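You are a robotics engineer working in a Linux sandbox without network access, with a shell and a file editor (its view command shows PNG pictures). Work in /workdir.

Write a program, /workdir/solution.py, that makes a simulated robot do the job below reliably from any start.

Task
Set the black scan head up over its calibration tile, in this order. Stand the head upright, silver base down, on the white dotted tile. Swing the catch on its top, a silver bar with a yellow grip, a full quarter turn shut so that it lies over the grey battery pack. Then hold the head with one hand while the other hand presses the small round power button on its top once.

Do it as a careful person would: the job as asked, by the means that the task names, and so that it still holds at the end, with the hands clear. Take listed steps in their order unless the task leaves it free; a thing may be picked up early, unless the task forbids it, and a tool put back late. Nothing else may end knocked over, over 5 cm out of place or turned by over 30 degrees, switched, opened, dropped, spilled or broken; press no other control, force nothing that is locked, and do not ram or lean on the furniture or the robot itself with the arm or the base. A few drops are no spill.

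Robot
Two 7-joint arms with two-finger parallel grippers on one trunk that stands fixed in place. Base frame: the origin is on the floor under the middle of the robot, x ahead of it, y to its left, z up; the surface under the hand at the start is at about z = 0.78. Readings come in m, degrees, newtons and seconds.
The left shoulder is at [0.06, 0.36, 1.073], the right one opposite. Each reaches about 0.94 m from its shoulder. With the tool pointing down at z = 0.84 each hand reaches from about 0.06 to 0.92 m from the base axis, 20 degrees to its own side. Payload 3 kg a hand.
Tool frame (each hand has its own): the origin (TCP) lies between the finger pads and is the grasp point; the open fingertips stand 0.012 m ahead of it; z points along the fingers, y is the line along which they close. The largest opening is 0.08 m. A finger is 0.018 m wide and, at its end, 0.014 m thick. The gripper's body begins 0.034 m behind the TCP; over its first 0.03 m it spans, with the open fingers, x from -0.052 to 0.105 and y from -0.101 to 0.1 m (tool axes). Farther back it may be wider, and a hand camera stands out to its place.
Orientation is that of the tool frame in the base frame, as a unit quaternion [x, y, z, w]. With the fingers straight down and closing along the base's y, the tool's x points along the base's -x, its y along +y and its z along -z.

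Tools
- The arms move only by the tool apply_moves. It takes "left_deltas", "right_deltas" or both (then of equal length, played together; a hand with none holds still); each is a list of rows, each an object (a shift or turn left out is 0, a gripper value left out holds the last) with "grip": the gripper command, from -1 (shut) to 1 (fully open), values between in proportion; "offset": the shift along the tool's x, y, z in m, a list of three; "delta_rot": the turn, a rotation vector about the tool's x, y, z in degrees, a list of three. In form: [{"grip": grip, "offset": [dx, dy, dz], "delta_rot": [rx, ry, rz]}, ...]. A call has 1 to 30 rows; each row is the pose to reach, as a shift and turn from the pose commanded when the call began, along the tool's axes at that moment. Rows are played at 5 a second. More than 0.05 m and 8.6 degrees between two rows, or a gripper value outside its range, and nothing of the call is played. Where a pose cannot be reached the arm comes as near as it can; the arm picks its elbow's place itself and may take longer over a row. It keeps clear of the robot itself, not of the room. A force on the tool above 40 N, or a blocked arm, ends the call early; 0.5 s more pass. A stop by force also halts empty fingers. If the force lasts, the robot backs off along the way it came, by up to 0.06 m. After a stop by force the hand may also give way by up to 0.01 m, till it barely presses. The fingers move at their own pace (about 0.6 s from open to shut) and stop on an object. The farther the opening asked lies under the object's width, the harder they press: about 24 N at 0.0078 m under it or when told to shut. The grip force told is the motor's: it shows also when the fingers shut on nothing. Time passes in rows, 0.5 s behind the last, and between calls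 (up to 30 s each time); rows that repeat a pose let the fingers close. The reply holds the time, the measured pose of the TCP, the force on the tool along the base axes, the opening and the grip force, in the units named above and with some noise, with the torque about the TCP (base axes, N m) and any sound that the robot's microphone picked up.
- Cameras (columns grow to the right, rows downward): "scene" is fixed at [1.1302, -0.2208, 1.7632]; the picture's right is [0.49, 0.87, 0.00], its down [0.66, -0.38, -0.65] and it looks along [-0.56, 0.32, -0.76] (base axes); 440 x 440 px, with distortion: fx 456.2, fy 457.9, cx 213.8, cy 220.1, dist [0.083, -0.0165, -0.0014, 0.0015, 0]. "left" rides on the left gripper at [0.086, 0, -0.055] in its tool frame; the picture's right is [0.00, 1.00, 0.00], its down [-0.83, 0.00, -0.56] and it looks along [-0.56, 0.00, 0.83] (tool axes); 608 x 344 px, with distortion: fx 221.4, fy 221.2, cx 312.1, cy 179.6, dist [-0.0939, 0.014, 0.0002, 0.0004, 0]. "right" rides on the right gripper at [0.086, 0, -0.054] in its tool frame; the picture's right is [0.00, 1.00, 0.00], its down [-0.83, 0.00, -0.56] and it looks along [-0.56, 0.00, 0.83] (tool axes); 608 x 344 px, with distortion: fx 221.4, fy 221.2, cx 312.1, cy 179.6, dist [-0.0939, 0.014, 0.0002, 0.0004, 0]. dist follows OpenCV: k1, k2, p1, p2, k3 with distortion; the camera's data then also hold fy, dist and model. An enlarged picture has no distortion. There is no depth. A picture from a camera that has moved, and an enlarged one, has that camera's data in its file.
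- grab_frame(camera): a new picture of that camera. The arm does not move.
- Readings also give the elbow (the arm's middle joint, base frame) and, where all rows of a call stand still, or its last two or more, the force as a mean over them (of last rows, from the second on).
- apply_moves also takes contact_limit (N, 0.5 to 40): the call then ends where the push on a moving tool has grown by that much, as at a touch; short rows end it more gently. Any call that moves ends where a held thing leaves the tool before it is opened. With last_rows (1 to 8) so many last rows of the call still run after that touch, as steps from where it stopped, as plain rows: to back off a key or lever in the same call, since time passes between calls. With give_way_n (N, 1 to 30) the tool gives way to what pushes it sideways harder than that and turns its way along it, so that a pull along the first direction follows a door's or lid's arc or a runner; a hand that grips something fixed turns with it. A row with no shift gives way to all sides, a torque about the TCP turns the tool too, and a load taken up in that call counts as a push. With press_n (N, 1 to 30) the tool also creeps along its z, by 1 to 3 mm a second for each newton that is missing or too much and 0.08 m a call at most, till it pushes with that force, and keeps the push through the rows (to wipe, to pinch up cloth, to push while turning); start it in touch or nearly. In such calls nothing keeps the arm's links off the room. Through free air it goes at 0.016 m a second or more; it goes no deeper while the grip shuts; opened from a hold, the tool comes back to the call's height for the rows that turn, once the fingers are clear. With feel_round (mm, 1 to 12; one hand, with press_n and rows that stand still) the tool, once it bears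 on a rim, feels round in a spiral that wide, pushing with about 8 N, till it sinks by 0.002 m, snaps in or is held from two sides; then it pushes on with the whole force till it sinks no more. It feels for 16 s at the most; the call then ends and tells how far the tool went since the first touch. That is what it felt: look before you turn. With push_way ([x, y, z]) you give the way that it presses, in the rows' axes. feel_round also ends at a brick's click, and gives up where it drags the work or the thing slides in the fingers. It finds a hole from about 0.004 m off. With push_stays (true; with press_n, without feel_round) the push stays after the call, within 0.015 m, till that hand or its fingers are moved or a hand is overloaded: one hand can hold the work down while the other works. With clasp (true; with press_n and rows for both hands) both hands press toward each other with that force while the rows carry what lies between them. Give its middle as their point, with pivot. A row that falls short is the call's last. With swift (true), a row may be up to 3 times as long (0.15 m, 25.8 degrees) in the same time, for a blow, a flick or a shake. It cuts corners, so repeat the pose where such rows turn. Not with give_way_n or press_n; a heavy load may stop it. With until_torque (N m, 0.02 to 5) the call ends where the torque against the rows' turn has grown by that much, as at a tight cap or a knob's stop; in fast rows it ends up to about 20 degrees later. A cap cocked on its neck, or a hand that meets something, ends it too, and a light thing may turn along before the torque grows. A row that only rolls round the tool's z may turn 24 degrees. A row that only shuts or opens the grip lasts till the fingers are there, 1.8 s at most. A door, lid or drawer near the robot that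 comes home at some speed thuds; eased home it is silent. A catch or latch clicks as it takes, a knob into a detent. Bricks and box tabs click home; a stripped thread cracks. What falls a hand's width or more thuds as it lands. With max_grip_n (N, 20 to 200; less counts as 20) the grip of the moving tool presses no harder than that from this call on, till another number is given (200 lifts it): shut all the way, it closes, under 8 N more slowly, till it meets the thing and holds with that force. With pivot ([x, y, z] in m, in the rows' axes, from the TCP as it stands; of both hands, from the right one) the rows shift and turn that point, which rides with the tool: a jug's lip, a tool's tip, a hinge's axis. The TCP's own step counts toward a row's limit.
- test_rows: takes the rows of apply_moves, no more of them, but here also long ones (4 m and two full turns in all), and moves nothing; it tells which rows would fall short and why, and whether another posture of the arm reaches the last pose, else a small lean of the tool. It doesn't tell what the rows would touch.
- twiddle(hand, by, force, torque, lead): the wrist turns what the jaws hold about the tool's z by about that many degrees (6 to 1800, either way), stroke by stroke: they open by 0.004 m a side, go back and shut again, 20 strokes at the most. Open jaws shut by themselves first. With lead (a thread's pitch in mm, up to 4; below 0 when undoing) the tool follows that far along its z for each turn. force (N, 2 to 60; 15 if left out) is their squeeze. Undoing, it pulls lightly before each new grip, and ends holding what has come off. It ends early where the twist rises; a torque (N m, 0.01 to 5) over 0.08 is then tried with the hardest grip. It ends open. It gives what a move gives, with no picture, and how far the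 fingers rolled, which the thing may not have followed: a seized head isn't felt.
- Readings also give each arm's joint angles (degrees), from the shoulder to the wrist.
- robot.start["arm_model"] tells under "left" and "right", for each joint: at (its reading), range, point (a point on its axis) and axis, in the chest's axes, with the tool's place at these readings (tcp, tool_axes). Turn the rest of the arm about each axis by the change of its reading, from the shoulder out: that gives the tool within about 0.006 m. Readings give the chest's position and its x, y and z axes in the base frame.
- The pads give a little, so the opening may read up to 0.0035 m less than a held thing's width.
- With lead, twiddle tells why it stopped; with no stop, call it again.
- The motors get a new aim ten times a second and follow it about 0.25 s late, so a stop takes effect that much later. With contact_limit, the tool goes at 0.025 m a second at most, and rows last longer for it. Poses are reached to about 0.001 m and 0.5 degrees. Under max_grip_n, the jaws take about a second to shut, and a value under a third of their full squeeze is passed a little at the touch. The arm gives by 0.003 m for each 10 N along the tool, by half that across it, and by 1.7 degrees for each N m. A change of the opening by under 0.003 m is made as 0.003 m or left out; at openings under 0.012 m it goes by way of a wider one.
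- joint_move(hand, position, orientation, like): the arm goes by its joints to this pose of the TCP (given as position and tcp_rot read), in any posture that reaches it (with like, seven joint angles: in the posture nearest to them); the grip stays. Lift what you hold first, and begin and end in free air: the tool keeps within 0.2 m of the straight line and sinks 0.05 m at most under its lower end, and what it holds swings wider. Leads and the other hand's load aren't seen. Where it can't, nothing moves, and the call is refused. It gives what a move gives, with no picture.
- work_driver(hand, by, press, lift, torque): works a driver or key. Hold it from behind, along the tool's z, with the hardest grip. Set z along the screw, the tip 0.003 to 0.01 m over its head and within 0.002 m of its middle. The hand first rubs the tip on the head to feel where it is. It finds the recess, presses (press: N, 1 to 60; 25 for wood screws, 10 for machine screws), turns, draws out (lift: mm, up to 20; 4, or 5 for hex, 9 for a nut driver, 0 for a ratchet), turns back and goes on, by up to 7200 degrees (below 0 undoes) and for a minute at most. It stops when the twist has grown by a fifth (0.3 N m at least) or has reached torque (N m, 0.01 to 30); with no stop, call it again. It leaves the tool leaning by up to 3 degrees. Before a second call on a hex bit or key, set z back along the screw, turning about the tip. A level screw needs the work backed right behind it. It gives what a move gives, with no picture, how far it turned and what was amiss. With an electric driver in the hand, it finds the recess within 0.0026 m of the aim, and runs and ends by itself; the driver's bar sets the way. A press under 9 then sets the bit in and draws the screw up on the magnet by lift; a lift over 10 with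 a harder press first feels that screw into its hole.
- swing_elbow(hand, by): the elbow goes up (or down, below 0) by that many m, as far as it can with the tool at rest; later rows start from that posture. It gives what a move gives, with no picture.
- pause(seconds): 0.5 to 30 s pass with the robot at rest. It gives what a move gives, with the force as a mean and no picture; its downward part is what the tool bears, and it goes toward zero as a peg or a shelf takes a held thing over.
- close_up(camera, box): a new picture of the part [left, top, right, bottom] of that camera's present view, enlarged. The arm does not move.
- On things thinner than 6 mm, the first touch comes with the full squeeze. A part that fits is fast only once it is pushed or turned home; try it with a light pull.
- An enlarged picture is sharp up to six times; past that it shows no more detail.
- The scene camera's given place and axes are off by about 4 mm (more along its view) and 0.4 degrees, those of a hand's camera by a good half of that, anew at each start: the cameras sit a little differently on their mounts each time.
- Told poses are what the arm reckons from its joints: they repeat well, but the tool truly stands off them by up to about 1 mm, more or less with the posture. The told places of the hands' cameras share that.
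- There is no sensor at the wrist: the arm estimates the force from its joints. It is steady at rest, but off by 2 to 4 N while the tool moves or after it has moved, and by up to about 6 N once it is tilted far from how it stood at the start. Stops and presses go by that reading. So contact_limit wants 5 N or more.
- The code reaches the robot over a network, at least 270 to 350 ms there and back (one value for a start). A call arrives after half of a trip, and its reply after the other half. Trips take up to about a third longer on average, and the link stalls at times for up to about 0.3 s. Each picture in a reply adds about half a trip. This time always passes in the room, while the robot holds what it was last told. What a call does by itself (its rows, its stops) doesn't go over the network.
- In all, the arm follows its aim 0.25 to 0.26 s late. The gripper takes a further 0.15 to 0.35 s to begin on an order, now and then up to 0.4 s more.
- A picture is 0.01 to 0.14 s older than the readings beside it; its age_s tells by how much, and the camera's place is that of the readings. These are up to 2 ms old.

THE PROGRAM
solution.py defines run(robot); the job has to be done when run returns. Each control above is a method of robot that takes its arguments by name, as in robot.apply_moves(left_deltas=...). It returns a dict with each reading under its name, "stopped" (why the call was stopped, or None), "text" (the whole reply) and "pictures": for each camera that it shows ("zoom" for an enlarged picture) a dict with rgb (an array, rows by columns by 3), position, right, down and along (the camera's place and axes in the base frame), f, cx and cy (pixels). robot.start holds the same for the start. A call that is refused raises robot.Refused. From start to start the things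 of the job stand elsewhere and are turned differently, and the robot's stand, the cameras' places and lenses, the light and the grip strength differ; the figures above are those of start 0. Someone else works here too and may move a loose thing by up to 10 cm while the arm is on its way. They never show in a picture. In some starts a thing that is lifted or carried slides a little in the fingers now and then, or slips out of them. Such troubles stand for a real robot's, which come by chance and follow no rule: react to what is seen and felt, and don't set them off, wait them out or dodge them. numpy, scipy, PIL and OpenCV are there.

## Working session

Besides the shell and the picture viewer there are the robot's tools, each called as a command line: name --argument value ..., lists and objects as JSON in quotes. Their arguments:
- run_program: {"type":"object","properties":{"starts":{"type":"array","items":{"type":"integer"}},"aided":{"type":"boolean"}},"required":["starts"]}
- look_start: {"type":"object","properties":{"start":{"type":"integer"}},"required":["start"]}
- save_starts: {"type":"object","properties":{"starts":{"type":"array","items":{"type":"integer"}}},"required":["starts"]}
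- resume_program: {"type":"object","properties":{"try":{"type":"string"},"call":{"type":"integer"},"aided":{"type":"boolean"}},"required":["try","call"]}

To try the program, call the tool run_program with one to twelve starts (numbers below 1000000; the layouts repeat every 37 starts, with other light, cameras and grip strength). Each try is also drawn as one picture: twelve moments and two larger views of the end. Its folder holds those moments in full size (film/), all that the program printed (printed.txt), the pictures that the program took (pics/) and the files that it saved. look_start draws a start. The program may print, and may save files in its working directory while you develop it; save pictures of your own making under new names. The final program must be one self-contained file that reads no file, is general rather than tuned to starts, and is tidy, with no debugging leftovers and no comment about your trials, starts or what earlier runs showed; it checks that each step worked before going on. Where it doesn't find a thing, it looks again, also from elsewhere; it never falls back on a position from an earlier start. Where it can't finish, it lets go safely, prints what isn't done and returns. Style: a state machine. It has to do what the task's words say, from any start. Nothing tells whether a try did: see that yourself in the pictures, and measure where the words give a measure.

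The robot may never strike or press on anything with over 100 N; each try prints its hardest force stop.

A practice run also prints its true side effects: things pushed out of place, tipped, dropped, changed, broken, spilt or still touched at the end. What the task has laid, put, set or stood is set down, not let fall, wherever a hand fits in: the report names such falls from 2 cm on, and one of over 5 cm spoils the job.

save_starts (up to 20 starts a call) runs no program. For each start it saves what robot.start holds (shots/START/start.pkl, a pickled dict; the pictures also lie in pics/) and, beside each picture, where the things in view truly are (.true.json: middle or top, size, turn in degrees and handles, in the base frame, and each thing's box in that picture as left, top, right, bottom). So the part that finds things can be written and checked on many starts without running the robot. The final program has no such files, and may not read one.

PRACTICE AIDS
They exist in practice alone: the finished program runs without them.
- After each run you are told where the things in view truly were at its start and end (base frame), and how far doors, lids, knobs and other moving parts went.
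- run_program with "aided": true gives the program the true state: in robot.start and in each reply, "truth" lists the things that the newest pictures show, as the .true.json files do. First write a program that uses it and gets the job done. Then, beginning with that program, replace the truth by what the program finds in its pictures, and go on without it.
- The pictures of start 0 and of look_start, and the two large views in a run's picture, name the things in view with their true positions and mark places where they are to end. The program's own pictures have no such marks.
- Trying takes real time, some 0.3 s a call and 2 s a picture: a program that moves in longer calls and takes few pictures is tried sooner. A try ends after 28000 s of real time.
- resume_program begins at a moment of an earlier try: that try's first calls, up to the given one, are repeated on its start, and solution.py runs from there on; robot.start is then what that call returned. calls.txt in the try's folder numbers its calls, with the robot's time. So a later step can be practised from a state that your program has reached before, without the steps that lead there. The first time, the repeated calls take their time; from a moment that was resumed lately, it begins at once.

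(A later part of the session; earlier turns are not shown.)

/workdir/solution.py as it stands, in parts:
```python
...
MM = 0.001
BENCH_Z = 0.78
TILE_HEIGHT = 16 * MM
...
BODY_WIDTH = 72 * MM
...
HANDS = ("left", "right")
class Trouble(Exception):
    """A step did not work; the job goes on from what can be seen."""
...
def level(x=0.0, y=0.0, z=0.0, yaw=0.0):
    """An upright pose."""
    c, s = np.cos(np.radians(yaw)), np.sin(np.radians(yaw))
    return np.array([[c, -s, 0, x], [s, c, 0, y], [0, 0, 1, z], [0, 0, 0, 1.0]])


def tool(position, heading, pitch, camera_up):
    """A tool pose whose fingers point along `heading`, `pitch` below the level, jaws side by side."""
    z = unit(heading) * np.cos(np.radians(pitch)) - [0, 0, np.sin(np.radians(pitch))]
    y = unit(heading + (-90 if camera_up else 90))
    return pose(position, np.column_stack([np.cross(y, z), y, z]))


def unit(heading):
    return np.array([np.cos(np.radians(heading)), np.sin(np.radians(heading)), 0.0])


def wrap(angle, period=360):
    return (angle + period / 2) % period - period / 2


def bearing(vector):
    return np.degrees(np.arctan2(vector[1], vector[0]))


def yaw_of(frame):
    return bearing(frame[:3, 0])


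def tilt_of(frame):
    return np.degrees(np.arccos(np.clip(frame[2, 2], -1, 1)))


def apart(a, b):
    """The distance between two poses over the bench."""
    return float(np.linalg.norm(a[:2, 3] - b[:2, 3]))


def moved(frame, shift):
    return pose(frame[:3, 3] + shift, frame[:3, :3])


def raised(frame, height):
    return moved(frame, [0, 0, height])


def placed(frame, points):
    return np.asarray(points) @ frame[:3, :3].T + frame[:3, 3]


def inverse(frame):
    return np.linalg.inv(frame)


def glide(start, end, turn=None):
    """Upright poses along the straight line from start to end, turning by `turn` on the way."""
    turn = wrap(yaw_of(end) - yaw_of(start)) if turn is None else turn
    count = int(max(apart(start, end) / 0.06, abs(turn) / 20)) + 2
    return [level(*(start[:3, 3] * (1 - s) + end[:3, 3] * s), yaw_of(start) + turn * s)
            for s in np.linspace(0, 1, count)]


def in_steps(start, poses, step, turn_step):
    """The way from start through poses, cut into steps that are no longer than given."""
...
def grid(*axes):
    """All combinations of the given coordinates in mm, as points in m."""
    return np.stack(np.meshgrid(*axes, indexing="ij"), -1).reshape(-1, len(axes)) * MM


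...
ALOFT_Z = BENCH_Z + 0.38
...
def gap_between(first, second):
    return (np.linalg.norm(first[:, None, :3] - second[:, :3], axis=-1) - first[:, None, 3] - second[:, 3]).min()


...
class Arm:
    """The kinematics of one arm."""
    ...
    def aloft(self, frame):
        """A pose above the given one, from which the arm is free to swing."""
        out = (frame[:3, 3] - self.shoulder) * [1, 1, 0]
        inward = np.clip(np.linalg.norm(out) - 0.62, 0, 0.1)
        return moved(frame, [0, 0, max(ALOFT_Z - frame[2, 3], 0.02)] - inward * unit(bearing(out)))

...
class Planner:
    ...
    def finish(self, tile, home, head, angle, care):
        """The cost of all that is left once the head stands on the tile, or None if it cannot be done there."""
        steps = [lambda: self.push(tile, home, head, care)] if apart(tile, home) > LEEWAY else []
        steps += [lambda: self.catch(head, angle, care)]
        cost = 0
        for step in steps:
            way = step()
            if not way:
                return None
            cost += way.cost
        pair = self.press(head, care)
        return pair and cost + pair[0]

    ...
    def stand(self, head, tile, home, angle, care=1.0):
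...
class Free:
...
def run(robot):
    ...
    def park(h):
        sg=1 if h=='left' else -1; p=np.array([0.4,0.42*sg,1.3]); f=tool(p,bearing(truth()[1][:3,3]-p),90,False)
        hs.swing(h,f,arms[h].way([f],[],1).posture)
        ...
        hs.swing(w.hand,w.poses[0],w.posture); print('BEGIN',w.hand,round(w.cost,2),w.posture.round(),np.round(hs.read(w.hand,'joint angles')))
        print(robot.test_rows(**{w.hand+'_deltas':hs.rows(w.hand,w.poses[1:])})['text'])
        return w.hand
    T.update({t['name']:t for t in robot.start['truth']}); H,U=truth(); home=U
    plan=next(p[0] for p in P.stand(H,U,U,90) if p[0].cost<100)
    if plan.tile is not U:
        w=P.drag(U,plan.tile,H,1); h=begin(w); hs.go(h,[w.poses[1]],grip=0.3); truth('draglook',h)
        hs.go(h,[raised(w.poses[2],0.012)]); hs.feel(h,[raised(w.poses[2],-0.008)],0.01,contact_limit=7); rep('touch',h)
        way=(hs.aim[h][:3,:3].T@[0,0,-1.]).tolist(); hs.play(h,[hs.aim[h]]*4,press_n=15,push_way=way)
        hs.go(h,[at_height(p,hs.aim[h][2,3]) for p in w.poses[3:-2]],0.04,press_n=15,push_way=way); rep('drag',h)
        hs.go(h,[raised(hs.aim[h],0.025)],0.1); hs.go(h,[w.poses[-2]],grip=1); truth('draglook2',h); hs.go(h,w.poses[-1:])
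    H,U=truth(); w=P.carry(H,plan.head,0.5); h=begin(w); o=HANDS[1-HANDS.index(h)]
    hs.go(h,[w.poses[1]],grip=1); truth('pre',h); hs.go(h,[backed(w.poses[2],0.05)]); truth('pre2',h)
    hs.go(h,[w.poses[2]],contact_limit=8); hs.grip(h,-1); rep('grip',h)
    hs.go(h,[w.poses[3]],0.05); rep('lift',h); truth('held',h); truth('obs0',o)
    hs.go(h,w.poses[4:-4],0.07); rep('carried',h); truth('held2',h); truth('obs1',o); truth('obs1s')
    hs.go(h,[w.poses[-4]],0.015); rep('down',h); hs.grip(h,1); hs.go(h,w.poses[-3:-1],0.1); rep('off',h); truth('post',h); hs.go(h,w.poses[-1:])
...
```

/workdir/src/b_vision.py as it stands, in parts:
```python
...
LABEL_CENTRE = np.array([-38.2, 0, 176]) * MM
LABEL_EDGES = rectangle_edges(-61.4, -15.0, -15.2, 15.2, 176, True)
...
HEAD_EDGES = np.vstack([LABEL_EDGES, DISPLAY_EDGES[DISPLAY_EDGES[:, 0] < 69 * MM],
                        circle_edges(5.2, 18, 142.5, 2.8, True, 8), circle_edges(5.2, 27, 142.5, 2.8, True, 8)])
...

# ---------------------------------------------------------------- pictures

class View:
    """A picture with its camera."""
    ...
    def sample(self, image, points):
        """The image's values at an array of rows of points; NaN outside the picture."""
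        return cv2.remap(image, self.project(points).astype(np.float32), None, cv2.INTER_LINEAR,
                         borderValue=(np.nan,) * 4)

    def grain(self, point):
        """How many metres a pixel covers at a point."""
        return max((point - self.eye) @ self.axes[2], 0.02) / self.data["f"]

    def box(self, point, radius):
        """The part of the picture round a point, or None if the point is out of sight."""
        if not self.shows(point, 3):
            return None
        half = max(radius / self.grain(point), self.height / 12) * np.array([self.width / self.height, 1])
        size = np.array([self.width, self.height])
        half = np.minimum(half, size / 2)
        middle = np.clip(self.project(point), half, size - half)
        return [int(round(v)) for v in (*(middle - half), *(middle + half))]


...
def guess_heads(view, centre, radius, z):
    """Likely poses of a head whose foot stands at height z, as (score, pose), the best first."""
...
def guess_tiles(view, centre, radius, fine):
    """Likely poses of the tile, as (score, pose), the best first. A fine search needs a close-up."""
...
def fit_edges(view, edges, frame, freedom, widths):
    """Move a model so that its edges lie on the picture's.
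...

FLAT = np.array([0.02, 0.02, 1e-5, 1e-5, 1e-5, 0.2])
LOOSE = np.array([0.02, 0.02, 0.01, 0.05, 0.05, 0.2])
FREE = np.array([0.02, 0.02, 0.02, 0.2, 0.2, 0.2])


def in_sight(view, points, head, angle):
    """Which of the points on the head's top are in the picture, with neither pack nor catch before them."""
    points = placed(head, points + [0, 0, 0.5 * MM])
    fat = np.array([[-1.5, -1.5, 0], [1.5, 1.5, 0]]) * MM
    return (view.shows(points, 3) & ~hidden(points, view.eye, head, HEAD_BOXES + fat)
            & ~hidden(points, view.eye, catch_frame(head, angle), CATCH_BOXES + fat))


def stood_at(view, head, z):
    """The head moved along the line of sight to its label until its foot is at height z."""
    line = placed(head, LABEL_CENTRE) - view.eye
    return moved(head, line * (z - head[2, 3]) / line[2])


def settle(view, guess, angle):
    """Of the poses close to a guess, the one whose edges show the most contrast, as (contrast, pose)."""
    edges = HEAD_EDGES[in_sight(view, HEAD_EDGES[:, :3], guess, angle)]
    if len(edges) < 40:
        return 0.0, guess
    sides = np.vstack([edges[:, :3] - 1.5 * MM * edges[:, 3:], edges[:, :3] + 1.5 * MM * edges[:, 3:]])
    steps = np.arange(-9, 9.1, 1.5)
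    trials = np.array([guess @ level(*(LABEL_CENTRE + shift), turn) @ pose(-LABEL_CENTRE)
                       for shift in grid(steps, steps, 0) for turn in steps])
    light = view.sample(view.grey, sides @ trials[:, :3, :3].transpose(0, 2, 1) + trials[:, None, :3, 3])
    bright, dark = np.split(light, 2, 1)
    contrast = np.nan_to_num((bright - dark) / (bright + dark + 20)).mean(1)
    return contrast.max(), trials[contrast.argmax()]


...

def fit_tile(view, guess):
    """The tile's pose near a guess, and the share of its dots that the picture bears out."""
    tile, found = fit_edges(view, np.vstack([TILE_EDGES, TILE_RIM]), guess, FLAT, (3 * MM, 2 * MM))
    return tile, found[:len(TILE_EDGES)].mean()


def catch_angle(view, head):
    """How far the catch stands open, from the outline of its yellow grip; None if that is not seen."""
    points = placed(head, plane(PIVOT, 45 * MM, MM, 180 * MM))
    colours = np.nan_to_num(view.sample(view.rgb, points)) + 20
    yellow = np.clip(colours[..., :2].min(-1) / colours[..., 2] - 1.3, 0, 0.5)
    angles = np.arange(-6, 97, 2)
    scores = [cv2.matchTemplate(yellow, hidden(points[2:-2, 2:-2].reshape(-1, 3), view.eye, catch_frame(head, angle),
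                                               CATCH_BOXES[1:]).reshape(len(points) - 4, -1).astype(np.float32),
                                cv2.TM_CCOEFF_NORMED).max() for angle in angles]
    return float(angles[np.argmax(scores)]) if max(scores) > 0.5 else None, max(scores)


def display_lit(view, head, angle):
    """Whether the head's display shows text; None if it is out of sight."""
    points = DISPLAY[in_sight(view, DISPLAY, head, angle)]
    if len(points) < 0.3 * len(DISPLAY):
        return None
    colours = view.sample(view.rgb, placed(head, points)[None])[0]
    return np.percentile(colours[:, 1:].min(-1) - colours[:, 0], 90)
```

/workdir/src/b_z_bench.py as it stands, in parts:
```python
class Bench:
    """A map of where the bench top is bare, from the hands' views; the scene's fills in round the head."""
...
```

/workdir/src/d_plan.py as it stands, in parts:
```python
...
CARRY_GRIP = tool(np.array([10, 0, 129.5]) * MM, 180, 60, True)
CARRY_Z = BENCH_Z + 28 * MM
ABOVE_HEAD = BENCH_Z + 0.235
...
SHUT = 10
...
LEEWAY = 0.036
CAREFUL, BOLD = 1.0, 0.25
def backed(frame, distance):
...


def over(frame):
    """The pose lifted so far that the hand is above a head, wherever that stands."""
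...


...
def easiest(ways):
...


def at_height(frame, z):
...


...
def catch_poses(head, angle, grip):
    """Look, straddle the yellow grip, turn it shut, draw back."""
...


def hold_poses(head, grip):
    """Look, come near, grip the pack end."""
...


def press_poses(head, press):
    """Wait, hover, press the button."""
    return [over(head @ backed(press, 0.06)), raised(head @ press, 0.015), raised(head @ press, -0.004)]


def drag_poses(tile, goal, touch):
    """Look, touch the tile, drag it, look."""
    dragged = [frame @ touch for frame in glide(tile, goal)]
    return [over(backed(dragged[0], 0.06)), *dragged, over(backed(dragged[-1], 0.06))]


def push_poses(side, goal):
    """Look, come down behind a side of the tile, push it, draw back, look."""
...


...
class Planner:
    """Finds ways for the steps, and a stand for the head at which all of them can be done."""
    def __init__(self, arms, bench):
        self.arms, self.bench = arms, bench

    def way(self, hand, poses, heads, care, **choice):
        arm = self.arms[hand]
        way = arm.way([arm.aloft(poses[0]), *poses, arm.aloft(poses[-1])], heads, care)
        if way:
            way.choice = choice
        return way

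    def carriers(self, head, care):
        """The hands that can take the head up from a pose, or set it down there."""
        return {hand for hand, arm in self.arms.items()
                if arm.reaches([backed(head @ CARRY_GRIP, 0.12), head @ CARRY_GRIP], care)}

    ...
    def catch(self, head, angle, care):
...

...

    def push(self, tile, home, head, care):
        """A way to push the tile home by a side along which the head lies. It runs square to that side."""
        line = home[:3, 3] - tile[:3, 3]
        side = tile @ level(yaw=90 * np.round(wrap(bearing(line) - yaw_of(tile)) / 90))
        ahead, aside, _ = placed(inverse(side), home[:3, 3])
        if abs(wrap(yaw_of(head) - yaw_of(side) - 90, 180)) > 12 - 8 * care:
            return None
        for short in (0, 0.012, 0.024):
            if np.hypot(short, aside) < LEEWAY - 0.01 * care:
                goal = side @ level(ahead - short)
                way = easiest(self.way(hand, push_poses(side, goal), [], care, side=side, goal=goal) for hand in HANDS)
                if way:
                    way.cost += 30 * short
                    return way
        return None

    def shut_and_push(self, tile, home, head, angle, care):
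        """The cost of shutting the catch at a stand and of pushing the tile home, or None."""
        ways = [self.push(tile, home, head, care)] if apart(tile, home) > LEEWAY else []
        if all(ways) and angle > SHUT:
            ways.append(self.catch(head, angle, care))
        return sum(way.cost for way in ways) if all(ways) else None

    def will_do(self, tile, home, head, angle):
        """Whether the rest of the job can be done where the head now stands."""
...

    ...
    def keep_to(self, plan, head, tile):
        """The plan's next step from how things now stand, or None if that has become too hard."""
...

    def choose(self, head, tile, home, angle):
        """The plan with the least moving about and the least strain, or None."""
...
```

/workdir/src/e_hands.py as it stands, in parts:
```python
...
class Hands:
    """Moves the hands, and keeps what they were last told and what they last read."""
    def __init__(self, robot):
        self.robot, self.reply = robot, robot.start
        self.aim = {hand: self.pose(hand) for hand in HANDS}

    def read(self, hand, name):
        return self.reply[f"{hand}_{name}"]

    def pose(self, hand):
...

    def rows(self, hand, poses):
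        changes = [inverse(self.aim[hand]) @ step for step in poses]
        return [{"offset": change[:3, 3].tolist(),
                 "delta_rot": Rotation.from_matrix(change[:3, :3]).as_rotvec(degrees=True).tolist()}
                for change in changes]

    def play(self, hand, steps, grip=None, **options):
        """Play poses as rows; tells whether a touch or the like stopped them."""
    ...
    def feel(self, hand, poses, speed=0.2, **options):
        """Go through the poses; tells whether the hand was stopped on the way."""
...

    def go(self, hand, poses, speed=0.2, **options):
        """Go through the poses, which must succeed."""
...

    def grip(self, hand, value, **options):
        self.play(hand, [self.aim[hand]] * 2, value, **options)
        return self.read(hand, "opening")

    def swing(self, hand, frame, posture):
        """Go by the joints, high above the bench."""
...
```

```bash
cd /workdir; python3 - <<'EOF'
s=open('/workdir/src/b_vision.py').read()
a=s.index('FLAT = np.array'); b=s.index('def in_sight')
s=s[:a]+'''FLAT = np.array([0.02, 0.02, 1e-5, 1e-5, 1e-5, 0.2])
FREE = np.array([0.02, 0.02, 0.02, 0.2, 0.2, 0.2])
SHIFTS = np.array([level(*(LABEL_CENTRE + [x, y, 0]), turn / MM) @ pose(-LABEL_CENTRE)
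                   for x, y, turn in grid(*[np.arange(-9, 9.1, 1.5)] * 3)])
LEANS = np.array([pose(LABEL_CENTRE, Rotation.from_rotvec([x, y, 0], degrees=True).as_matrix()) @ pose(-LABEL_CENTRE)
                  for x in np.arange(-21, 22, 3) for y in np.arange(-21, 22, 3)])


'''+s[b:]
a=s.index('def settle'); b=s.index('def fit_tile')
s=s[:a]+'''def sharpest(view, trials, angle):
    """Of many like poses of the head, the one whose edges show the most contrast, as (contrast, pose)."""
    edges = HEAD_EDGES[in_sight(view, HEAD_EDGES[:, :3], trials[len(trials) // 2], angle)]
    if len(edges) < 40:
        return 0.0, trials[len(trials) // 2]
    sides = np.vstack([edges[:, :3] - 1.5 * MM * edges[:, 3:], edges[:, :3] + 1.5 * MM * edges[:, 3:]])
    light = view.sample(view.grey, sides @ trials[:, :3, :3].transpose(0, 2, 1) + trials[:, None, :3, 3])
    bright, dark = np.split(light, 2, 1)
    contrast = np.nan_to_num((bright - dark) / (bright + dark + 20)).mean(1) - 0.3 * (1 - trials[:, 2, 2])
    return contrast.max(), trials[contrast.argmax()]


def fit_head(view, guess, angle, freedom):
    """The head's pose at a close guess, and the share of its label's rim that bears it out."""
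    visible = in_sight(view, HEAD_EDGES[:, :3], guess, angle)
    on_label = (np.arange(len(HEAD_EDGES)) < len(LABEL_EDGES))[visible]
    if on_label.sum() < 0.6 * len(LABEL_EDGES):
        return guess, 0.0
    head, found = fit_edges(view, HEAD_EDGES[visible], guess, freedom, (2.5 * MM, 1.5 * MM, 1.5 * MM))
    return head, found[on_label].mean()


def best_of(trials):
    return max(trials, key=lambda trial: trial[0])[1]


def standing_head(view, guess, angle, heights):
    """The pose of a head that stands at one of the heights or leans, with its share as above."""
    guess = level(*guess[:3, 3], yaw_of(guess)) if tilt_of(guess) < LEANING else guess
    upright = best_of(sharpest(view, stood_at(view, guess, z) @ SHIFTS, angle) for z in heights)
    if view.distance(upright) < CLOSE:
        leaning = best_of(sharpest(view, stood_at(view, upright, upright[2, 3] + rise) @ LEANS, angle)
                          for rise in np.arange(-12, 13, 4) * MM)
        leaning, share = fit_head(view, sharpest(view, leaning @ SHIFTS, angle)[1], angle, FREE)
        if tilt_of(leaning) >= LEANING and share > 0.7:
            return leaning, share
    return fit_head(view, level(*upright[:3, 3], yaw_of(upright)), angle, FLAT)


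def held_head(view, guess, angle):
    """The pose of the head in the fingers, where it may have slipped or swung; or None."""
    head = best_of(sharpest(view, stood_at(view, guess, guess[2, 3] + rise) @ SHIFTS, angle)
                   for rise in np.arange(-16, 5, 4) * MM)
    head, share = fit_head(view, fit_head(view, head, angle, FREE)[0], angle, FREE)
    return head if share > 0.8 else None


'''+s[b:]
s=s.replace("    return float(angles[np.argmax(scores)]) if max(scores) > 0.5 else None, max(scores)","    return float(np.clip(angles[np.argmax(scores)], 0, 90)) if max(scores) > 0.55 else None")
s=s.replace("    return np.percentile(colours[:, 1:].min(-1) - colours[:, 0], 90)","    return bool(np.percentile(colours[:, 1:].min(-1) - colours[:, 0], 90) > 18)")
s=s.replace('''    def box(self''','''    def distance(self, frame):
        return float(np.linalg.norm(frame[:3, 3] - self.eye))

    def box(self''')
s=s.replace("FLAT = np.array","CLOSE = 0.45\nLEANING = 6\nFLAT = np.array")
open('/workdir/src/b_vision.py','w').write(s)

s=open('/workdir/src/d_plan.py').read()
a=s.index("    def push(self"); b=s.index("    def shut_and_push")
s=s[:a]+'''    def push(self, tile, home, head, care):
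        """A way to push the tile home by a side along which the head lies; it only runs square to that side."""
        heading = bearing(home[:3, 3] - tile[:3, 3])
        askew = wrap(heading - yaw_of(tile), 90)
        steer = np.clip(askew, -4, 4)
        side = level(*tile[:3, 3], heading - askew + steer)
        ahead, aside, _ = placed(inverse(side), home[:3, 3])
        if abs(wrap(yaw_of(head) - yaw_of(side) + steer - 90, 180)) > 12 - 8 * care:
            return None
        for short in (0, 0.012, 0.024):
            if np.hypot(short, aside) < LEEWAY - 0.01 * care:
                goal = side @ level(ahead - short)
                way = easiest(self.way(hand, push_poses(side, goal), [], care, side=side, goal=goal) for hand in HANDS)
                if way:
                    way.cost += 30 * short
                    return way
        return None

'''+s[b:]
s=s.replace('''        self.arms, self.bench = arms, bench

    def way(self, hand, poses, heads, care, **choice):
        arm = self.arms[hand]
        way = arm.way([arm.aloft(poses[0]), *poses, arm.aloft(poses[-1])], heads, care)
''','''        self.arms, self.bench = arms, bench
        self.refused = []

    def way(self, hand, poses, heads, care, **choice):
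        """A way through the poses that begins and ends aloft, unless the robot has refused its like."""
        arm = self.arms[hand]
        poses = [arm.aloft(poses[0]), *poses, arm.aloft(poses[-1])]
        if any(old.hand == hand and all(abs(old.poses[k] - poses[k]).max() < 0.04 for k in (2, -3))
               for old in self.refused):
            return None
        way = arm.way(poses, heads, care)
''')
s=s.replace('''    def carriers(self''','''    def park(self, hand, target, other):
        """A way to a pose from which the hand watches the target, clear of the other hand's way."""
        arm, options = self.arms[hand], []
        for reach, outward, rise in ((0.36, 0, 0.22), (0.3, 5, 0.36), (0.3, 40, 0.36)):
            position = arm.shoulder + reach * unit(outward * np.sign(arm.shoulder[1])) + [0, 0, rise]
            line = target[:3, 3] - position
            pitch = min(34 + np.degrees(np.arctan2(-line[2], np.hypot(*line[:2]))), 90)
            way = arm.way([tool(position, bearing(line), pitch, False)], [], BOLD)
            if way:
                options.append((min(gap_between(way.balls[0], np.vstack(other.balls)), 0.08), way))
        return best_of(options) if options else None

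    def carriers(self''')
open('/workdir/src/d_plan.py','w').write(s)
EOF
cat > src/e_z_eyes.py <<'EOF'

# ---------------------------------------------------------------- looking

@dataclass
class Sighting:
    """A thing's pose and how far off the camera was; for the head, also its catch and its display."""
    pose: np.ndarray
    distance: float
    angle: float = None
    lit: bool = None


class Eyes:
    """Finds the head and the tile in the cameras' pictures."""

    def __init__(self, robot):
        self.robot = robot

    def view(self, camera):
        return View(self.robot.grab_frame(camera=camera)["pictures"][camera])

    def closer(self, camera, view, point, radius):
        """A view that is fine enough round the point, or None if that is out of sight."""
        box = view.box(point, radius)
        if box is None or view.grain(point) < 1.1 * MM:
            return box and view
        return View(self.robot.close_up(camera=camera, box=box)["pictures"]["zoom"])

    def head(self, camera, view, near, radius, angle, heights=(BENCH_Z, BENCH_Z + TILE_HEIGHT)):
        guesses = [guess for score, guess in guess_heads(view, near[:3, 3], radius, np.mean(heights))[:3] if score > 0.45]
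        for guess in ([near] if radius < 0.2 else []) + guesses:
            close = self.closer(camera, view, placed(guess, [0, 0, 0.15]), 0.11)
            if close is None:
                continue
            for _ in range(2):
                guess, share = standing_head(close, guess, angle, heights)
                seen = catch_angle(close, guess) if share > 0.3 else None
                if share > 0.85 and seen is not None:
                    return Sighting(guess, close.distance(guess), seen, display_lit(close, guess, seen))
                if seen is None:
                    break
                angle = seen
        return None

    def tile(self, camera, view, near, radius):
        guesses = [guess for score, guess in guess_tiles(view, near[:3, 3], radius, False)[:2] if score > 0.5]
        for guess in guesses + ([near] if radius < 0.2 and all(apart(near, other) > 0.02 for other in guesses) else []):
            close = self.closer(camera, view, placed(guess, [0, 0, TILE_HEIGHT]), 0.1)
            fine = close and guess_tiles(close, guess[:3, 3], 0.025, True)
            if fine:
                tile, share = fit_tile(close, fine[0][1])
                if share > 0.7:
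                    return Sighting(tile, close.distance(tile))
        return None
EOF
cat > src/f_job.py <<'EOF'

# ---------------------------------------------------------------- the job

class Job:
    """The state machine. Each state does one step, looks at the result and returns the next state."""
    MAX_STATES, MAX_TROUBLES = 80, 10

    def __init__(self, robot):
        self.robot, self.hands, self.eyes = robot, Hands(robot), Eyes(robot)
        self.arms = {hand: Arm(hand, robot.start) for hand in HANDS}
        self.planner = self.plan = None
        self.head = self.tile = self.home = None
        self.angle, self.tile_distance = 90.0, np.inf
        self.head_known = self.tile_known = self.tile_touched = False
        self.lit_at_first, self.pressed = None, False

    def run(self):
        state, troubles = self.survey, 0
        for _ in range(self.MAX_STATES):
            try:
                state = state()
            except (Trouble, self.robot.Refused) as trouble:
                print(f"{state.__name__}: {trouble}")
                troubles += 1
                state = self.recover if troubles < self.MAX_TROUBLES else None
            if state is None:
                break
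        self.leave()

    # ------------------------------------------------------------ what is known

    def on_tile(self):
        return self.head[2, 3] > BENCH_Z + TILE_HEIGHT / 2 and tilt_of(self.head) < LEANING

    def stands_well(self):
        return self.on_tile() and apart(self.head, self.tile) < 0.015

    def note_head(self, seen):
        self.head, self.angle, self.head_known = seen.pose, seen.angle, True
        if self.lit_at_first is None:
            self.lit_at_first = seen.lit
        elif seen.lit is not None and seen.lit != self.lit_at_first and self.angle <= SHUT:
            self.pressed = True

    def note_tile(self, seen):
        """Take a sighting of the tile in, unless a nearer one still holds. Tells whether it has moved."""
        shifted = self.tile_known and apart(seen.pose, self.tile) > 0.008 + 0.012 * (seen.distance + self.tile_distance)
        if shifted or not self.tile_known or seen.distance < self.tile_distance:
            self.tile, self.tile_distance, self.tile_known = seen.pose, seen.distance, True
            if not self.tile_touched:
                self.home = self.tile
        return shifted

    def sight_head(self, hand):
        """Look at the head from close by; it must be about where it was thought to be."""
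        thought = self.head
        seen = self.eyes.head(hand, self.eyes.view(hand), thought, 0.15, self.angle)
        if seen is None:
            self.head_known = False
            raise Trouble("the head is not to be seen where it should be")
        self.note_head(seen)
        change = inverse(thought) @ self.head
        if np.hypot(*change[:2, 3]) > 0.025 or abs(change[2, 3]) > 0.01 or abs(yaw_of(change)) > 8:
            raise Trouble("the head stands elsewhere than it was thought to")

    def tile_has_moved(self, cameras):
        """Look for the tile with one camera after the other; None if none sees it."""
        for camera in cameras:
            seen = self.eyes.tile(camera, self.eyes.view(camera), self.tile, 0.15)
            if seen:
                return self.note_tile(seen)
        return None

    # ------------------------------------------------------------ parts of steps

    def begin(self, way, park=True):
        """Get the other hand out of the way, bring this one to the start, and have the robot test the way."""
        other = HANDS[1 - HANDS.index(way.hand)]
        parking = park and self.planner.park(other, self.tile, way)
        if parking and abs(parking.poses[0] - self.hands.aim[other]).max() > 0.1:
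            self.hands.swing(other, parking.poses[0], parking.posture)
        try:
            self.hands.swing(way.hand, way.poses[0], way.posture)
            self.hands.test(way.hand, way.poses[1:])
        except Trouble:
            self.planner.refused.append(way)
            raise
        return way.hand

    def take_hold(self, hand, look, grip):
        """Come to the head, looking twice on the way, and shut the fingers on its body."""
        self.hands.go(hand, [look], grip=1)
        self.sight_head(hand)
        self.hands.go(hand, [backed(self.head @ grip, 0.05)], 0.12)
        self.sight_head(hand)
        self.head_known = False
        self.hands.go(hand, [backed(self.head @ grip, 0.045)], 0.05)
        self.hands.edge_up(hand, self.head @ grip)
        self.hands.grip(hand, -1)
        self.check_hold(hand)

    def check_hold(self, hand):
        if not self.hands.holds_body(hand):
            raise Trouble("the head is not in the fingers")

    def regard_grip(self, hand, grip):
        """The hand's pose in the frame of the head that it carries, as the picture shows it."""
        self.check_hold(hand)
        now = self.hands.pose(hand)
        head = held_head(self.eyes.view(hand), now @ inverse(grip), self.angle)
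        return grip if head is None else inverse(head) @ now

    def set_down(self, hand):
        """Lower the head until it stands, and open the fingers."""
        self.hands.feel(hand, [at_height(self.hands.aim[hand], BENCH_Z + CARRY_GRIP[2, 3] - 0.006)], 0.02, contact_limit=10)
        self.hands.feel(hand, [raised(self.hands.aim[hand], -0.002)], 0.02)
        self.hands.grip(hand, 1)

    def let_go(self, hand):
        """Put down what the hand holds, and take the hand up and away."""
        hands = self.hands
        if hands.aim[hand][2, 3] < ABOVE_HEAD - 0.02:
            if hands.holds_body(hand):
                self.set_down(hand)
            elif hands.read(hand, "opening") > 0.003 or hand in hands.carrying:
                hands.grip(hand, 1)
            back = -hands.aim[hand][:3, 2] * [1, 1, 0]
            clear = moved(hands.aim[hand], 0.06 * back / max(np.linalg.norm(back), 0.5) + [0, 0, 0.035])
            hands.feel(hand, [clear, over(clear)], 0.08)
        hands.carrying.discard(hand)
        if hands.aim[hand][2, 3] < ALOFT_Z - 0.02:
            hands.feel(hand, [self.arms[hand].aloft(hands.aim[hand])], grip=1)

    def vantages(self):
        """Pictures from where the cameras are, then from more and more places over the bench."""
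        first = self.hands.reply is self.robot.start
        yield [(camera, View(self.robot.start["pictures"][camera]) if first else self.eyes.view(camera))
               for camera in (*HANDS, "scene")]
        for reach, outward in ((0.36, -20), (0.55, -15), (0.4, 20), (0.25, -45)):
            for hand, arm in self.arms.items():
                heading = outward * np.sign(arm.shoulder[1])
                frame = tool(arm.shoulder + reach * unit(heading) + [0, 0, 0.2], heading, 95, False)
                way = arm.way([frame], [], BOLD)
                if way:
                    self.hands.swing(hand, frame, way.posture)
            yield [(camera, self.eyes.view(camera)) for camera in (*HANDS, "scene")]

    # ------------------------------------------------------------ states

    def survey(self):
        """Find the tile and the head. The tile cannot be seen while the head stands on it."""
        middle, all_views, tile_seen = level(0.65, 0.2, BENCH_Z), [], False
        for views in self.vantages():
            all_views += views
            for camera, view in views:
                if not (tile_seen and camera == "scene"):
                    seen = self.eyes.tile(camera, view, middle, 0.78)
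                    tile_seen = tile_seen or bool(seen)
                    if seen:
                        self.note_tile(seen)
            heights = (BENCH_Z,) if tile_seen else (BENCH_Z, BENCH_Z + TILE_HEIGHT)
            for camera, view in views:
                if not self.head_known:
                    seen = self.eyes.head(camera, view, middle, 0.78, self.angle, heights)
                    if seen:
                        self.note_head(seen)
            if self.head_known and (tile_seen or self.tile is not None and apart(self.head, self.tile) < 0.15):
                self.tile_known = True
                self.planner = self.planner or Planner(self.arms, Bench(all_views, self.head, self.tile))
                return self.decide
        print("Not found:", "the tile" if self.head_known else "the head, standing upright")
        return None

    def decide(self):
        """Choose the next step from how things stand."""
        planner = self.planner
        if self.stands_well():
            if self.pressed and self.angle <= SHUT:
                return self.push_tile if apart(self.tile, self.home) > LEEWAY + 0.005 else None
            if planner.will_do(self.tile, self.home, self.head, self.angle):
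                return self.shut_catch if self.angle > SHUT else self.press_button
            self.plan = None
        self.plan = (self.plan and planner.keep_to(self.plan, self.head, self.tile)
                     or planner.choose(self.head, self.tile, self.home, self.angle))
        if self.plan is None:
            print("The arms cannot reach the head and the tile as the job needs.")
            return None
        return {"carry": self.carry_head, "slide": self.slide_head, "drag": self.drag_tile}[self.plan.way.choice["step"]]

    def carry_head(self):
        """Lift the head a little, and stand it on the tile or at a stop on the bench."""
        way, hands = self.plan.way, self.hands
        hand, goal = self.begin(way), way.choice["goal"]
        cameras = [hand, HANDS[1 - HANDS.index(hand)], "scene"]
        on_tile = goal[2, 3] > BENCH_Z + TILE_HEIGHT / 2
        place = inverse(self.tile) @ goal
        self.take_hold(hand, way.poses[1], CARRY_GRIP)
        hands.carrying.add(hand)
        start, end = at_height(level(*self.head[:3, 3], yaw_of(self.head)), CARRY_Z), at_height(goal, CARRY_Z)
        turn = way.choice["turn"] + wrap(yaw_of(end) - yaw_of(start) - way.choice["turn"])
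        hands.go(hand, [raised(hands.aim[hand], CARRY_Z - self.head[2, 3])], 0.05)
        grip = self.regard_grip(hand, CARRY_GRIP)
        if on_tile and not self.on_tile():
            share = max(1 - 0.14 / max(apart(start, end), MM), 0)
            short = level(*(start[:3, 3] * (1 - share) + end[:3, 3] * share), yaw_of(start) + turn * share)
            hands.go(hand, [frame @ grip for frame in glide(start, short, turn * share)], 0.08)
            if self.tile_has_moved(cameras):
                self.plan, back = None, glide(short, start, -turn * share)
                while len(back) > 1 and apart(back[-2], self.tile) > 0.14:
                    back.pop()
                hands.go(hand, [frame @ grip for frame in back], 0.08)
                raise Trouble("the tile has been moved")
            grip = self.regard_grip(hand, grip)
            start, end, turn = short, at_height(self.tile @ place, CARRY_Z), turn * (1 - share)
        hands.go(hand, [frame @ grip for frame in glide(start, end, turn)], 0.08)
        grip = self.regard_grip(hand, grip)
        hands.go(hand, [end @ grip], 0.05)
        self.set_down(hand)
        hands.carrying.discard(hand)
        self.head = at_height(end, goal[2, 3])
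        hands.go(hand, [moved(hands.aim[hand], placed(end, [0.06, 0, 0.035]) - end[:3, 3]),
                        backed(self.head @ CARRY_GRIP, 0.12)], 0.1)
        return self.review(way)

    def slide_head(self):
        """Draw the head over the bench by its pack end, when its button end is out of reach."""
        way, hands = self.plan.way, self.hands
        hand, goal, grip = self.begin(way), way.choice["goal"], way.choice["grip"]
        self.take_hold(hand, way.poses[1], grip)
        hands.go(hand, [frame @ grip for frame in glide(self.head, goal)[1:]], 0.05)
        hands.grip(hand, 1)
        self.head = goal
        hands.go(hand, way.poses[-3:-1], 0.1)
        return self.review(way)

    def drag_tile(self):
        """Draw the bare tile closer under the fingertips."""
        way, hands = self.plan.way, self.hands
        hand, goal, touch = self.begin(way), way.choice["goal"], way.choice["touch"]
        hands.go(hand, [way.poses[1]], grip=0.3)
        shifted = self.tile_has_moved([hand])
        self.tile_known = shifted is not None
        if shifted is not False:
            self.plan = None
            raise Trouble("the tile lies elsewhere than it was thought to")
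        hands.go(hand, [raised(self.tile @ touch, 0.03)], 0.12)
        if not hands.feel(hand, [raised(self.tile @ touch, -0.008)], 0.02, contact_limit=7):
            self.tile_known = False
            raise Trouble("the fingers did not meet the tile")
        self.tile_known, self.tile_touched = False, True
        down = {"press_n": 15, "push_way": (-hands.aim[hand][2, :3]).tolist()}
        hands.play(hand, [hands.aim[hand]] * 4, **down)
        hands.go(hand, [at_height(frame @ touch, hands.aim[hand][2, 3]) for frame in glide(self.tile, goal)], 0.05, **down)
        self.tile = goal
        hands.go(hand, [raised(hands.aim[hand], 0.025)], 0.05)
        hands.go(hand, [way.poses[-2]], grip=1)
        if self.tile_has_moved([hand]) is None:
            raise Trouble("the tile is not to be seen after it was drawn")
        hands.go(hand, [way.poses[-1]])
        return self.decide

    def shut_catch(self):
        """Take the yellow grip between the fingers and turn it about the catch's pivot."""
        way, hands = self.planner.catch(self.head, self.angle, BOLD), self.hands
        hand = self.begin(way)
        hands.go(hand, [way.poses[1]], grip=-0.2)
        self.sight_head(hand)
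        _, *turning, away = catch_poses(self.head, self.angle, way.choice["grip"])
        self.head_known = False
        hands.go(hand, [backed(turning[0], 0.03)], 0.12)
        hands.edge_up(hand, turning[0])
        if not 0.004 < hands.grip(hand, -1) < 0.014:
            raise Trouble("the catch's grip is not in the fingers")
        hands.go(hand, turning[1:], 0.06)
        hands.grip(hand, -0.2)
        hands.go(hand, [away], 0.1)
        return self.review(way)

    def press_button(self):
        """Hold the head by its pack end, and press the button with the other hand's fingertips."""
        _, hold, press = self.planner.press(self.head, BOLD)
        hands, holder = self.hands, self.begin(hold)
        self.take_hold(holder, hold.poses[1], hold.choice["grip"])
        if not self.pressed and self.angle <= SHUT and self.stands_well():
            presser = self.begin(press, park=False)
            wait, hover, pressed = press_poses(self.head, press.choice["press"])
            hands.go(presser, [wait], grip=-1)
            hands.go(presser, [hover], 0.08)
            self.check_hold(holder)
            hands.play(presser, in_steps(hover, [pressed], 1.5 * MM, 1) + [raised(pressed, 0.012)],
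                       contact_limit=13, last_rows=1)
            self.pressed = hands.heard("click")
            hands.go(presser, [hover, wait, press.poses[-1]], 0.12)
            hands.grip(presser, 1)
        hands.grip(holder, 1)
        hands.go(holder, hold_poses(self.head, hold.choice["grip"])[1::-1], 0.1)
        return self.review(hold)

    def push_tile(self):
        """Push the tile back to where it lay, with the head on it."""
        way, hands = self.planner.push(self.tile, self.home, self.head, BOLD), self.hands
        if way is None:
            return None
        hand = self.begin(way)
        hands.go(hand, way.poses[1:3], 0.12, grip=0.5)
        hands.edge_up(hand, way.poses[3])
        riding, self.head_known = inverse(self.head) @ self.tile, False
        hands.go(hand, way.poses[4:6], 0.04)
        self.tile = way.choice["goal"] @ inverse(way.choice["side"]) @ self.tile
        hands.go(hand, way.poses[6:], 0.12)
        if self.survey() is None:
            return None
        self.tile = self.head @ riding if self.on_tile() else self.tile
        return self.decide

    def review(self, way):
        """See what a step has done to the head, and rise."""
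        self.sight_head(way.hand)
        self.hands.go(way.hand, way.poses[-1:], grip=1)
        return self.decide

    def recover(self):
        """Get the hands clear after trouble, and go on from what is known or can be seen."""
        for hand in sorted(HANDS, key=self.hands.holds_body):
            self.let_go(hand)
        return self.decide if self.head_known and self.tile_known and self.planner else self.survey

    def leave(self):
        """Let go of everything and tell what is not done."""
        try:
            self.recover()
        except (Trouble, self.robot.Refused) as trouble:
            print(f"The hands may not be clear: {trouble}")
        known = self.head_known and self.tile is not None
        for done, what in ((known and self.stands_well(), "the head stands on the tile"),
                           (self.angle <= SHUT, "the catch is shut"), (self.pressed, "the power button was pressed"),
                           (self.tile is None or apart(self.tile, self.home) < 0.05, "the tile is in its place")):
            print("Done:" if done else "NOT done:", what)


def run(robot):
    Job(robot).run()
EOF
python3 - <<'EOF'
s=open('/workdir/src/e_hands.py').read()
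s=s.replace("        self.aim = {hand: self.pose(hand) for hand in HANDS}\n","        self.aim = {hand: self.pose(hand) for hand in HANDS}\n        self.carrying = set()\n")
s=s.replace('''    def rows(self''','''    def heard(self, sound):
        return any(line.startswith("heard") and sound in line for line in self.reply["text"].splitlines())

    def holds_body(self, hand):
        return abs(self.read(hand, "opening") - BODY_WIDTH) < 5 * MM and self.read(hand, "grip_force") > 8

    def rows(self''')
s=s.replace('''    def grip(self''','''    def edge_up(self, hand, frame):
        """Go the last bit to a pose slowly, ready to stop at a touch."""
        if self.feel(hand, [frame], contact_limit=8) and np.linalg.norm(self.aim[hand][:3, 3] - frame[:3, 3]) > 4 * MM:
            raise Trouble(f"the {hand} hand met something on its way")

    def test(self, hand, poses):
        verdict = self.robot.test_rows(**{f"{hand}_deltas": self.rows(hand, poses[:30])})["text"]
        if "every row is in reach" not in verdict:
            raise Trouble(f"the {hand} arm cannot go that way: {verdict}")

    def grip(self''')
open('/workdir/src/e_hands.py','w').write(s)
s=open('/workdir/src/d_plan.py').read()
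s=s.replace("raised(head @ press, -0.004)]","raised(head @ press, -0.008)]")
open('/workdir/src/d_plan.py','w').write(s)
EOF
cat > dev/log.py <<'EOF'


# ---- dev logging (aided runs only)
import pickle, time
class _Spy:
    def __init__(s,robot): s.r=robot; s.T={}; s.start=robot.start; s.Refused=robot.Refused; s.n=0; s.pics=[]; s.calls=0; s.eat(robot.start)
    def eat(s,r):
        for t in r.get('truth',[]): s.T[t['name']]=t
        if r.get('pictures') and r is not s.start:
            s.n+=1; pickle.dump(r,open('p%03d.pkl'%s.calls,'wb'))
        return r
    def __getattr__(s,n):
        def f(**k):
            s.calls+=1; return s.eat(getattr(s.r,n)(**k))
        return f
    def H(s):
        h=s.T['black scan head']; return level(*h['centre'][:2],h['foot_top_z'][0],h['yaw'])@level(-.0025)
    def U(s):
        t=s.T['calibration tile']; return level(*t['centre'][:2],.78,t['yaw'])
def _e(A,B):
    D=inverse(B)@A; return '%.0f,%.0f,%.0f %.1f'%(*(D[:3,3]*1e3),yaw_of(D))
def run(robot):
    S=_Spy(robot); aided='truth' in robot.start; log=open('log.txt','w'); t0=time.time()
    def L(*a): print(S.calls,*a,file=log,flush=True)
    J=Job(S); eh,et=J.eyes.head,J.eyes.tile
    def head(c,*a):
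        r=eh(c,*a); L('  head',c,r and ('d%.2f'%r.distance,_e(r.pose,S.H()) if aided else r.pose[:3,3].round(3),'tilt %.0f'%tilt_of(r.pose),r.angle,r.lit),aided and (S.T['black scan head']['tilt'],S.T['pack catch lever']['now'])); return r
    def tile(c,*a):
        r=et(c,*a); L('  tile',c,r and ('d%.2f'%r.distance,_e(r.pose,S.U()) if aided else r.pose[:3,3].round(3))); return r
    J.eyes.head,J.eyes.tile=head,tile
    rg=J.regard_grip
    def regard(h,g):
        r=rg(h,g); H=J.hands.pose(h)@inverse(r); L('  held',r is not g,(r[:3,3]*1e3).round(1),'tilt %.1f'%tilt_of(H),aided and (_e(H,S.H()),S.T['black scan head']['tilt']),J.hands.read(h,'grip_force')); return r
    J.regard_grip=regard
    def wrapstate(n):
        f=getattr(J,n)
        def g():
            if n!='decide': L(n,J.plan.way.hand if J.plan and n[:4] in('carr','slid','drag') else '','t=%.0f real %.0f'%(J.hands.reply['clock'],time.time()-t0))
            try: return f()
            except Trouble as e: L('  TROUBLE',e); raise
        g.__name__=n; setattr(J,n,g)
    for n in 'survey decide carry_head slide_head drag_tile shut_catch press_button push_tile recover'.split(): wrapstate(n)
    J.run()
    if aided: L('END head-tile',_e(S.H(),S.U()),'tile-home',_e(S.U(),J.home),'real %.0f'%(time.time()-t0))
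EOF
cat > dev/build.sh <<'EOF'
cd /workdir; LC_ALL=C; cat $(ls src/*.py | sort) > /tmp/clean.py
if [ "$1" = log ]; then cat /tmp/clean.py dev/log.py > solution.py; else cp /tmp/clean.py solution.py; fi
python3 -c "import ast;ast.parse(open('/workdir/solution.py').read())"; wc -l solution.py
EOF
ls src; LC_ALL=C ls src | sort; sh dev/build.sh log
```

```text
a_base.py
b_vision.py
b_z_bench.py
c_arm.py
d_plan.py
e_hands.py
e_z_eyes.py
f_job.py
a_base.py
b_vision.py
b_z_bench.py
c_arm.py
d_plan.py
e_hands.py
e_z_eyes.py
f_job.py
1513 solution.py
```

run_program --starts '[38,40]' --aided true

```text
start 38: the program ran to its end; ended at 118 s after 108 calls; force stops 0; side effects: none; picture: runs/015_start38/film.png
truly, at the start (base frame, m): black scan head middle [0.595, -0.052, 0.868], turned 142.0 degrees; calibration tile middle [0.684, 0.228, 0.788], turned 78.0 degrees; pack catch lever middle [0.601, -0.042, 0.964], turned to 90.0 degrees (shut 0.0, open 90.0); scan head power button middle [0.545, -0.038, 0.923], slid to -0.0 (shut 0.0, open 0.002); battery pack middle [0.625, -0.076, 0.939], turned 142.0 degrees
truly, at the end (base frame, m): black scan head middle [0.595, -0.052, 0.868], turned 142.0 degrees; calibration tile middle [0.684, 0.228, 0.788], turned 78.0 degrees; pack catch lever middle [0.601, -0.042, 0.964], turned to 90.0 degrees (shut 0.0, open 90.0); scan head power button middle [0.545, -0.038, 0.923], slid to -0.0 (shut 0.0, open 0.002); battery pack middle [0.625, -0.076, 0.939], turned 142.0 degrees
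truly, parts that move: pack catch lever turns from 0 (shut) to 90 (open) degrees: 90 at the start, 90 to 90 on the way, 90 at the end; scan head power button slides from 0 (shut) to 2 (open) mm: -0 at the start, -0 to -0 on the way, -0 at the end
carry_head: the head is not to be seen where it should be
carry_head: the head is not to be seen where it should be
carry_head: the head is not to be seen where it should be
carry_head: the head is not to be seen where it should be
carry_head: the head is not to be seen where it should be
carry_head: the head is not to be seen where it should be
carry_head: the head is not to be seen where it should be
carry_head: the head is not to be seen where it should be
carry_head: the head is not to be seen where it should be
carry_head: the head is not to be seen where it should be
NOT done: the head stands on the tile
NOT done: the catch is shut
NOT done: the power button was pressed
Done: the tile is in its place

start 40: the program ran to its end; ended at 158 s after 125 calls; force stops 0; side effects: calibration tile was pushed out of place; picture: runs/015_start40/film.png
truly, at the start (base frame, m): black scan head middle [0.387, 0.344, 0.868], turned 60.0 degrees; calibration tile middle [0.527, 0.894, 0.788], turned 179.0 degrees; pack catch lever middle [0.399, 0.339, 0.964], turned to 90.0 degrees (shut 0.0, open 90.0); scan head power button middle [0.395, 0.395, 0.923], slid to -0.0 (shut 0.0, open 0.002); battery pack middle [0.369, 0.311, 0.939], turned 60.0 degrees
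truly, at the end (base frame, m): black scan head middle [0.349, 0.279, 0.868], turned 4.0 degrees; calibration tile middle [0.597, 0.381, 0.788], turned -172.0 degrees; pack catch lever middle [0.351, 0.267, 0.964], turned to 90.0 degrees (shut 0.0, open 90.0); scan head power button middle [0.396, 0.301, 0.923], slid to -0.0 (shut 0.0, open 0.002); battery pack middle [0.311, 0.277, 0.939], turned 4.0 degrees; wire brush middle [0.67, 0.195, 0.8], turned -176.0 degrees
truly, parts that move: pack catch lever turns from 0 (shut) to 90 (open) degrees: 90 at the start, 90 to 90 on the way, 90 at the end; scan head power button slides from 0 (shut) to 2 (open) mm: -0 at the start, -0 to -0 on the way, -0 at the end; reset button slides from 0 (shut) to 4 (open) mm: -0 at the start, -0 to -0 on the way, -0 at the end; hatch down button slides from 0 (shut) to 4 (open) mm: -0 at the start, -0 to -0 on the way, -0 at the end; emergency stop button slides from 0 (shut) to 8 (open) mm: 0 at the start, 0 to 0 on the way, 0 at the end
carry_head: the head is not to be seen where it should be
carry_head: the head is not to be seen where it should be
carry_head: the head is not to be seen where it should be
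carry_head: the head is not to be seen where it should be
carry_head: the head is not to be seen where it should be
carry_head: the head is not to be seen where it should be
carry_head: the head is not to be seen where it should be
carry_head: the head is not to be seen where it should be
carry_head: the head is not to be seen where it should be
carry_head: the head is not to be seen where it should be
NOT done: the head stands on the tile
NOT done: the catch is shut
NOT done: the power button was pressed
NOT done: the tile is in its place
```

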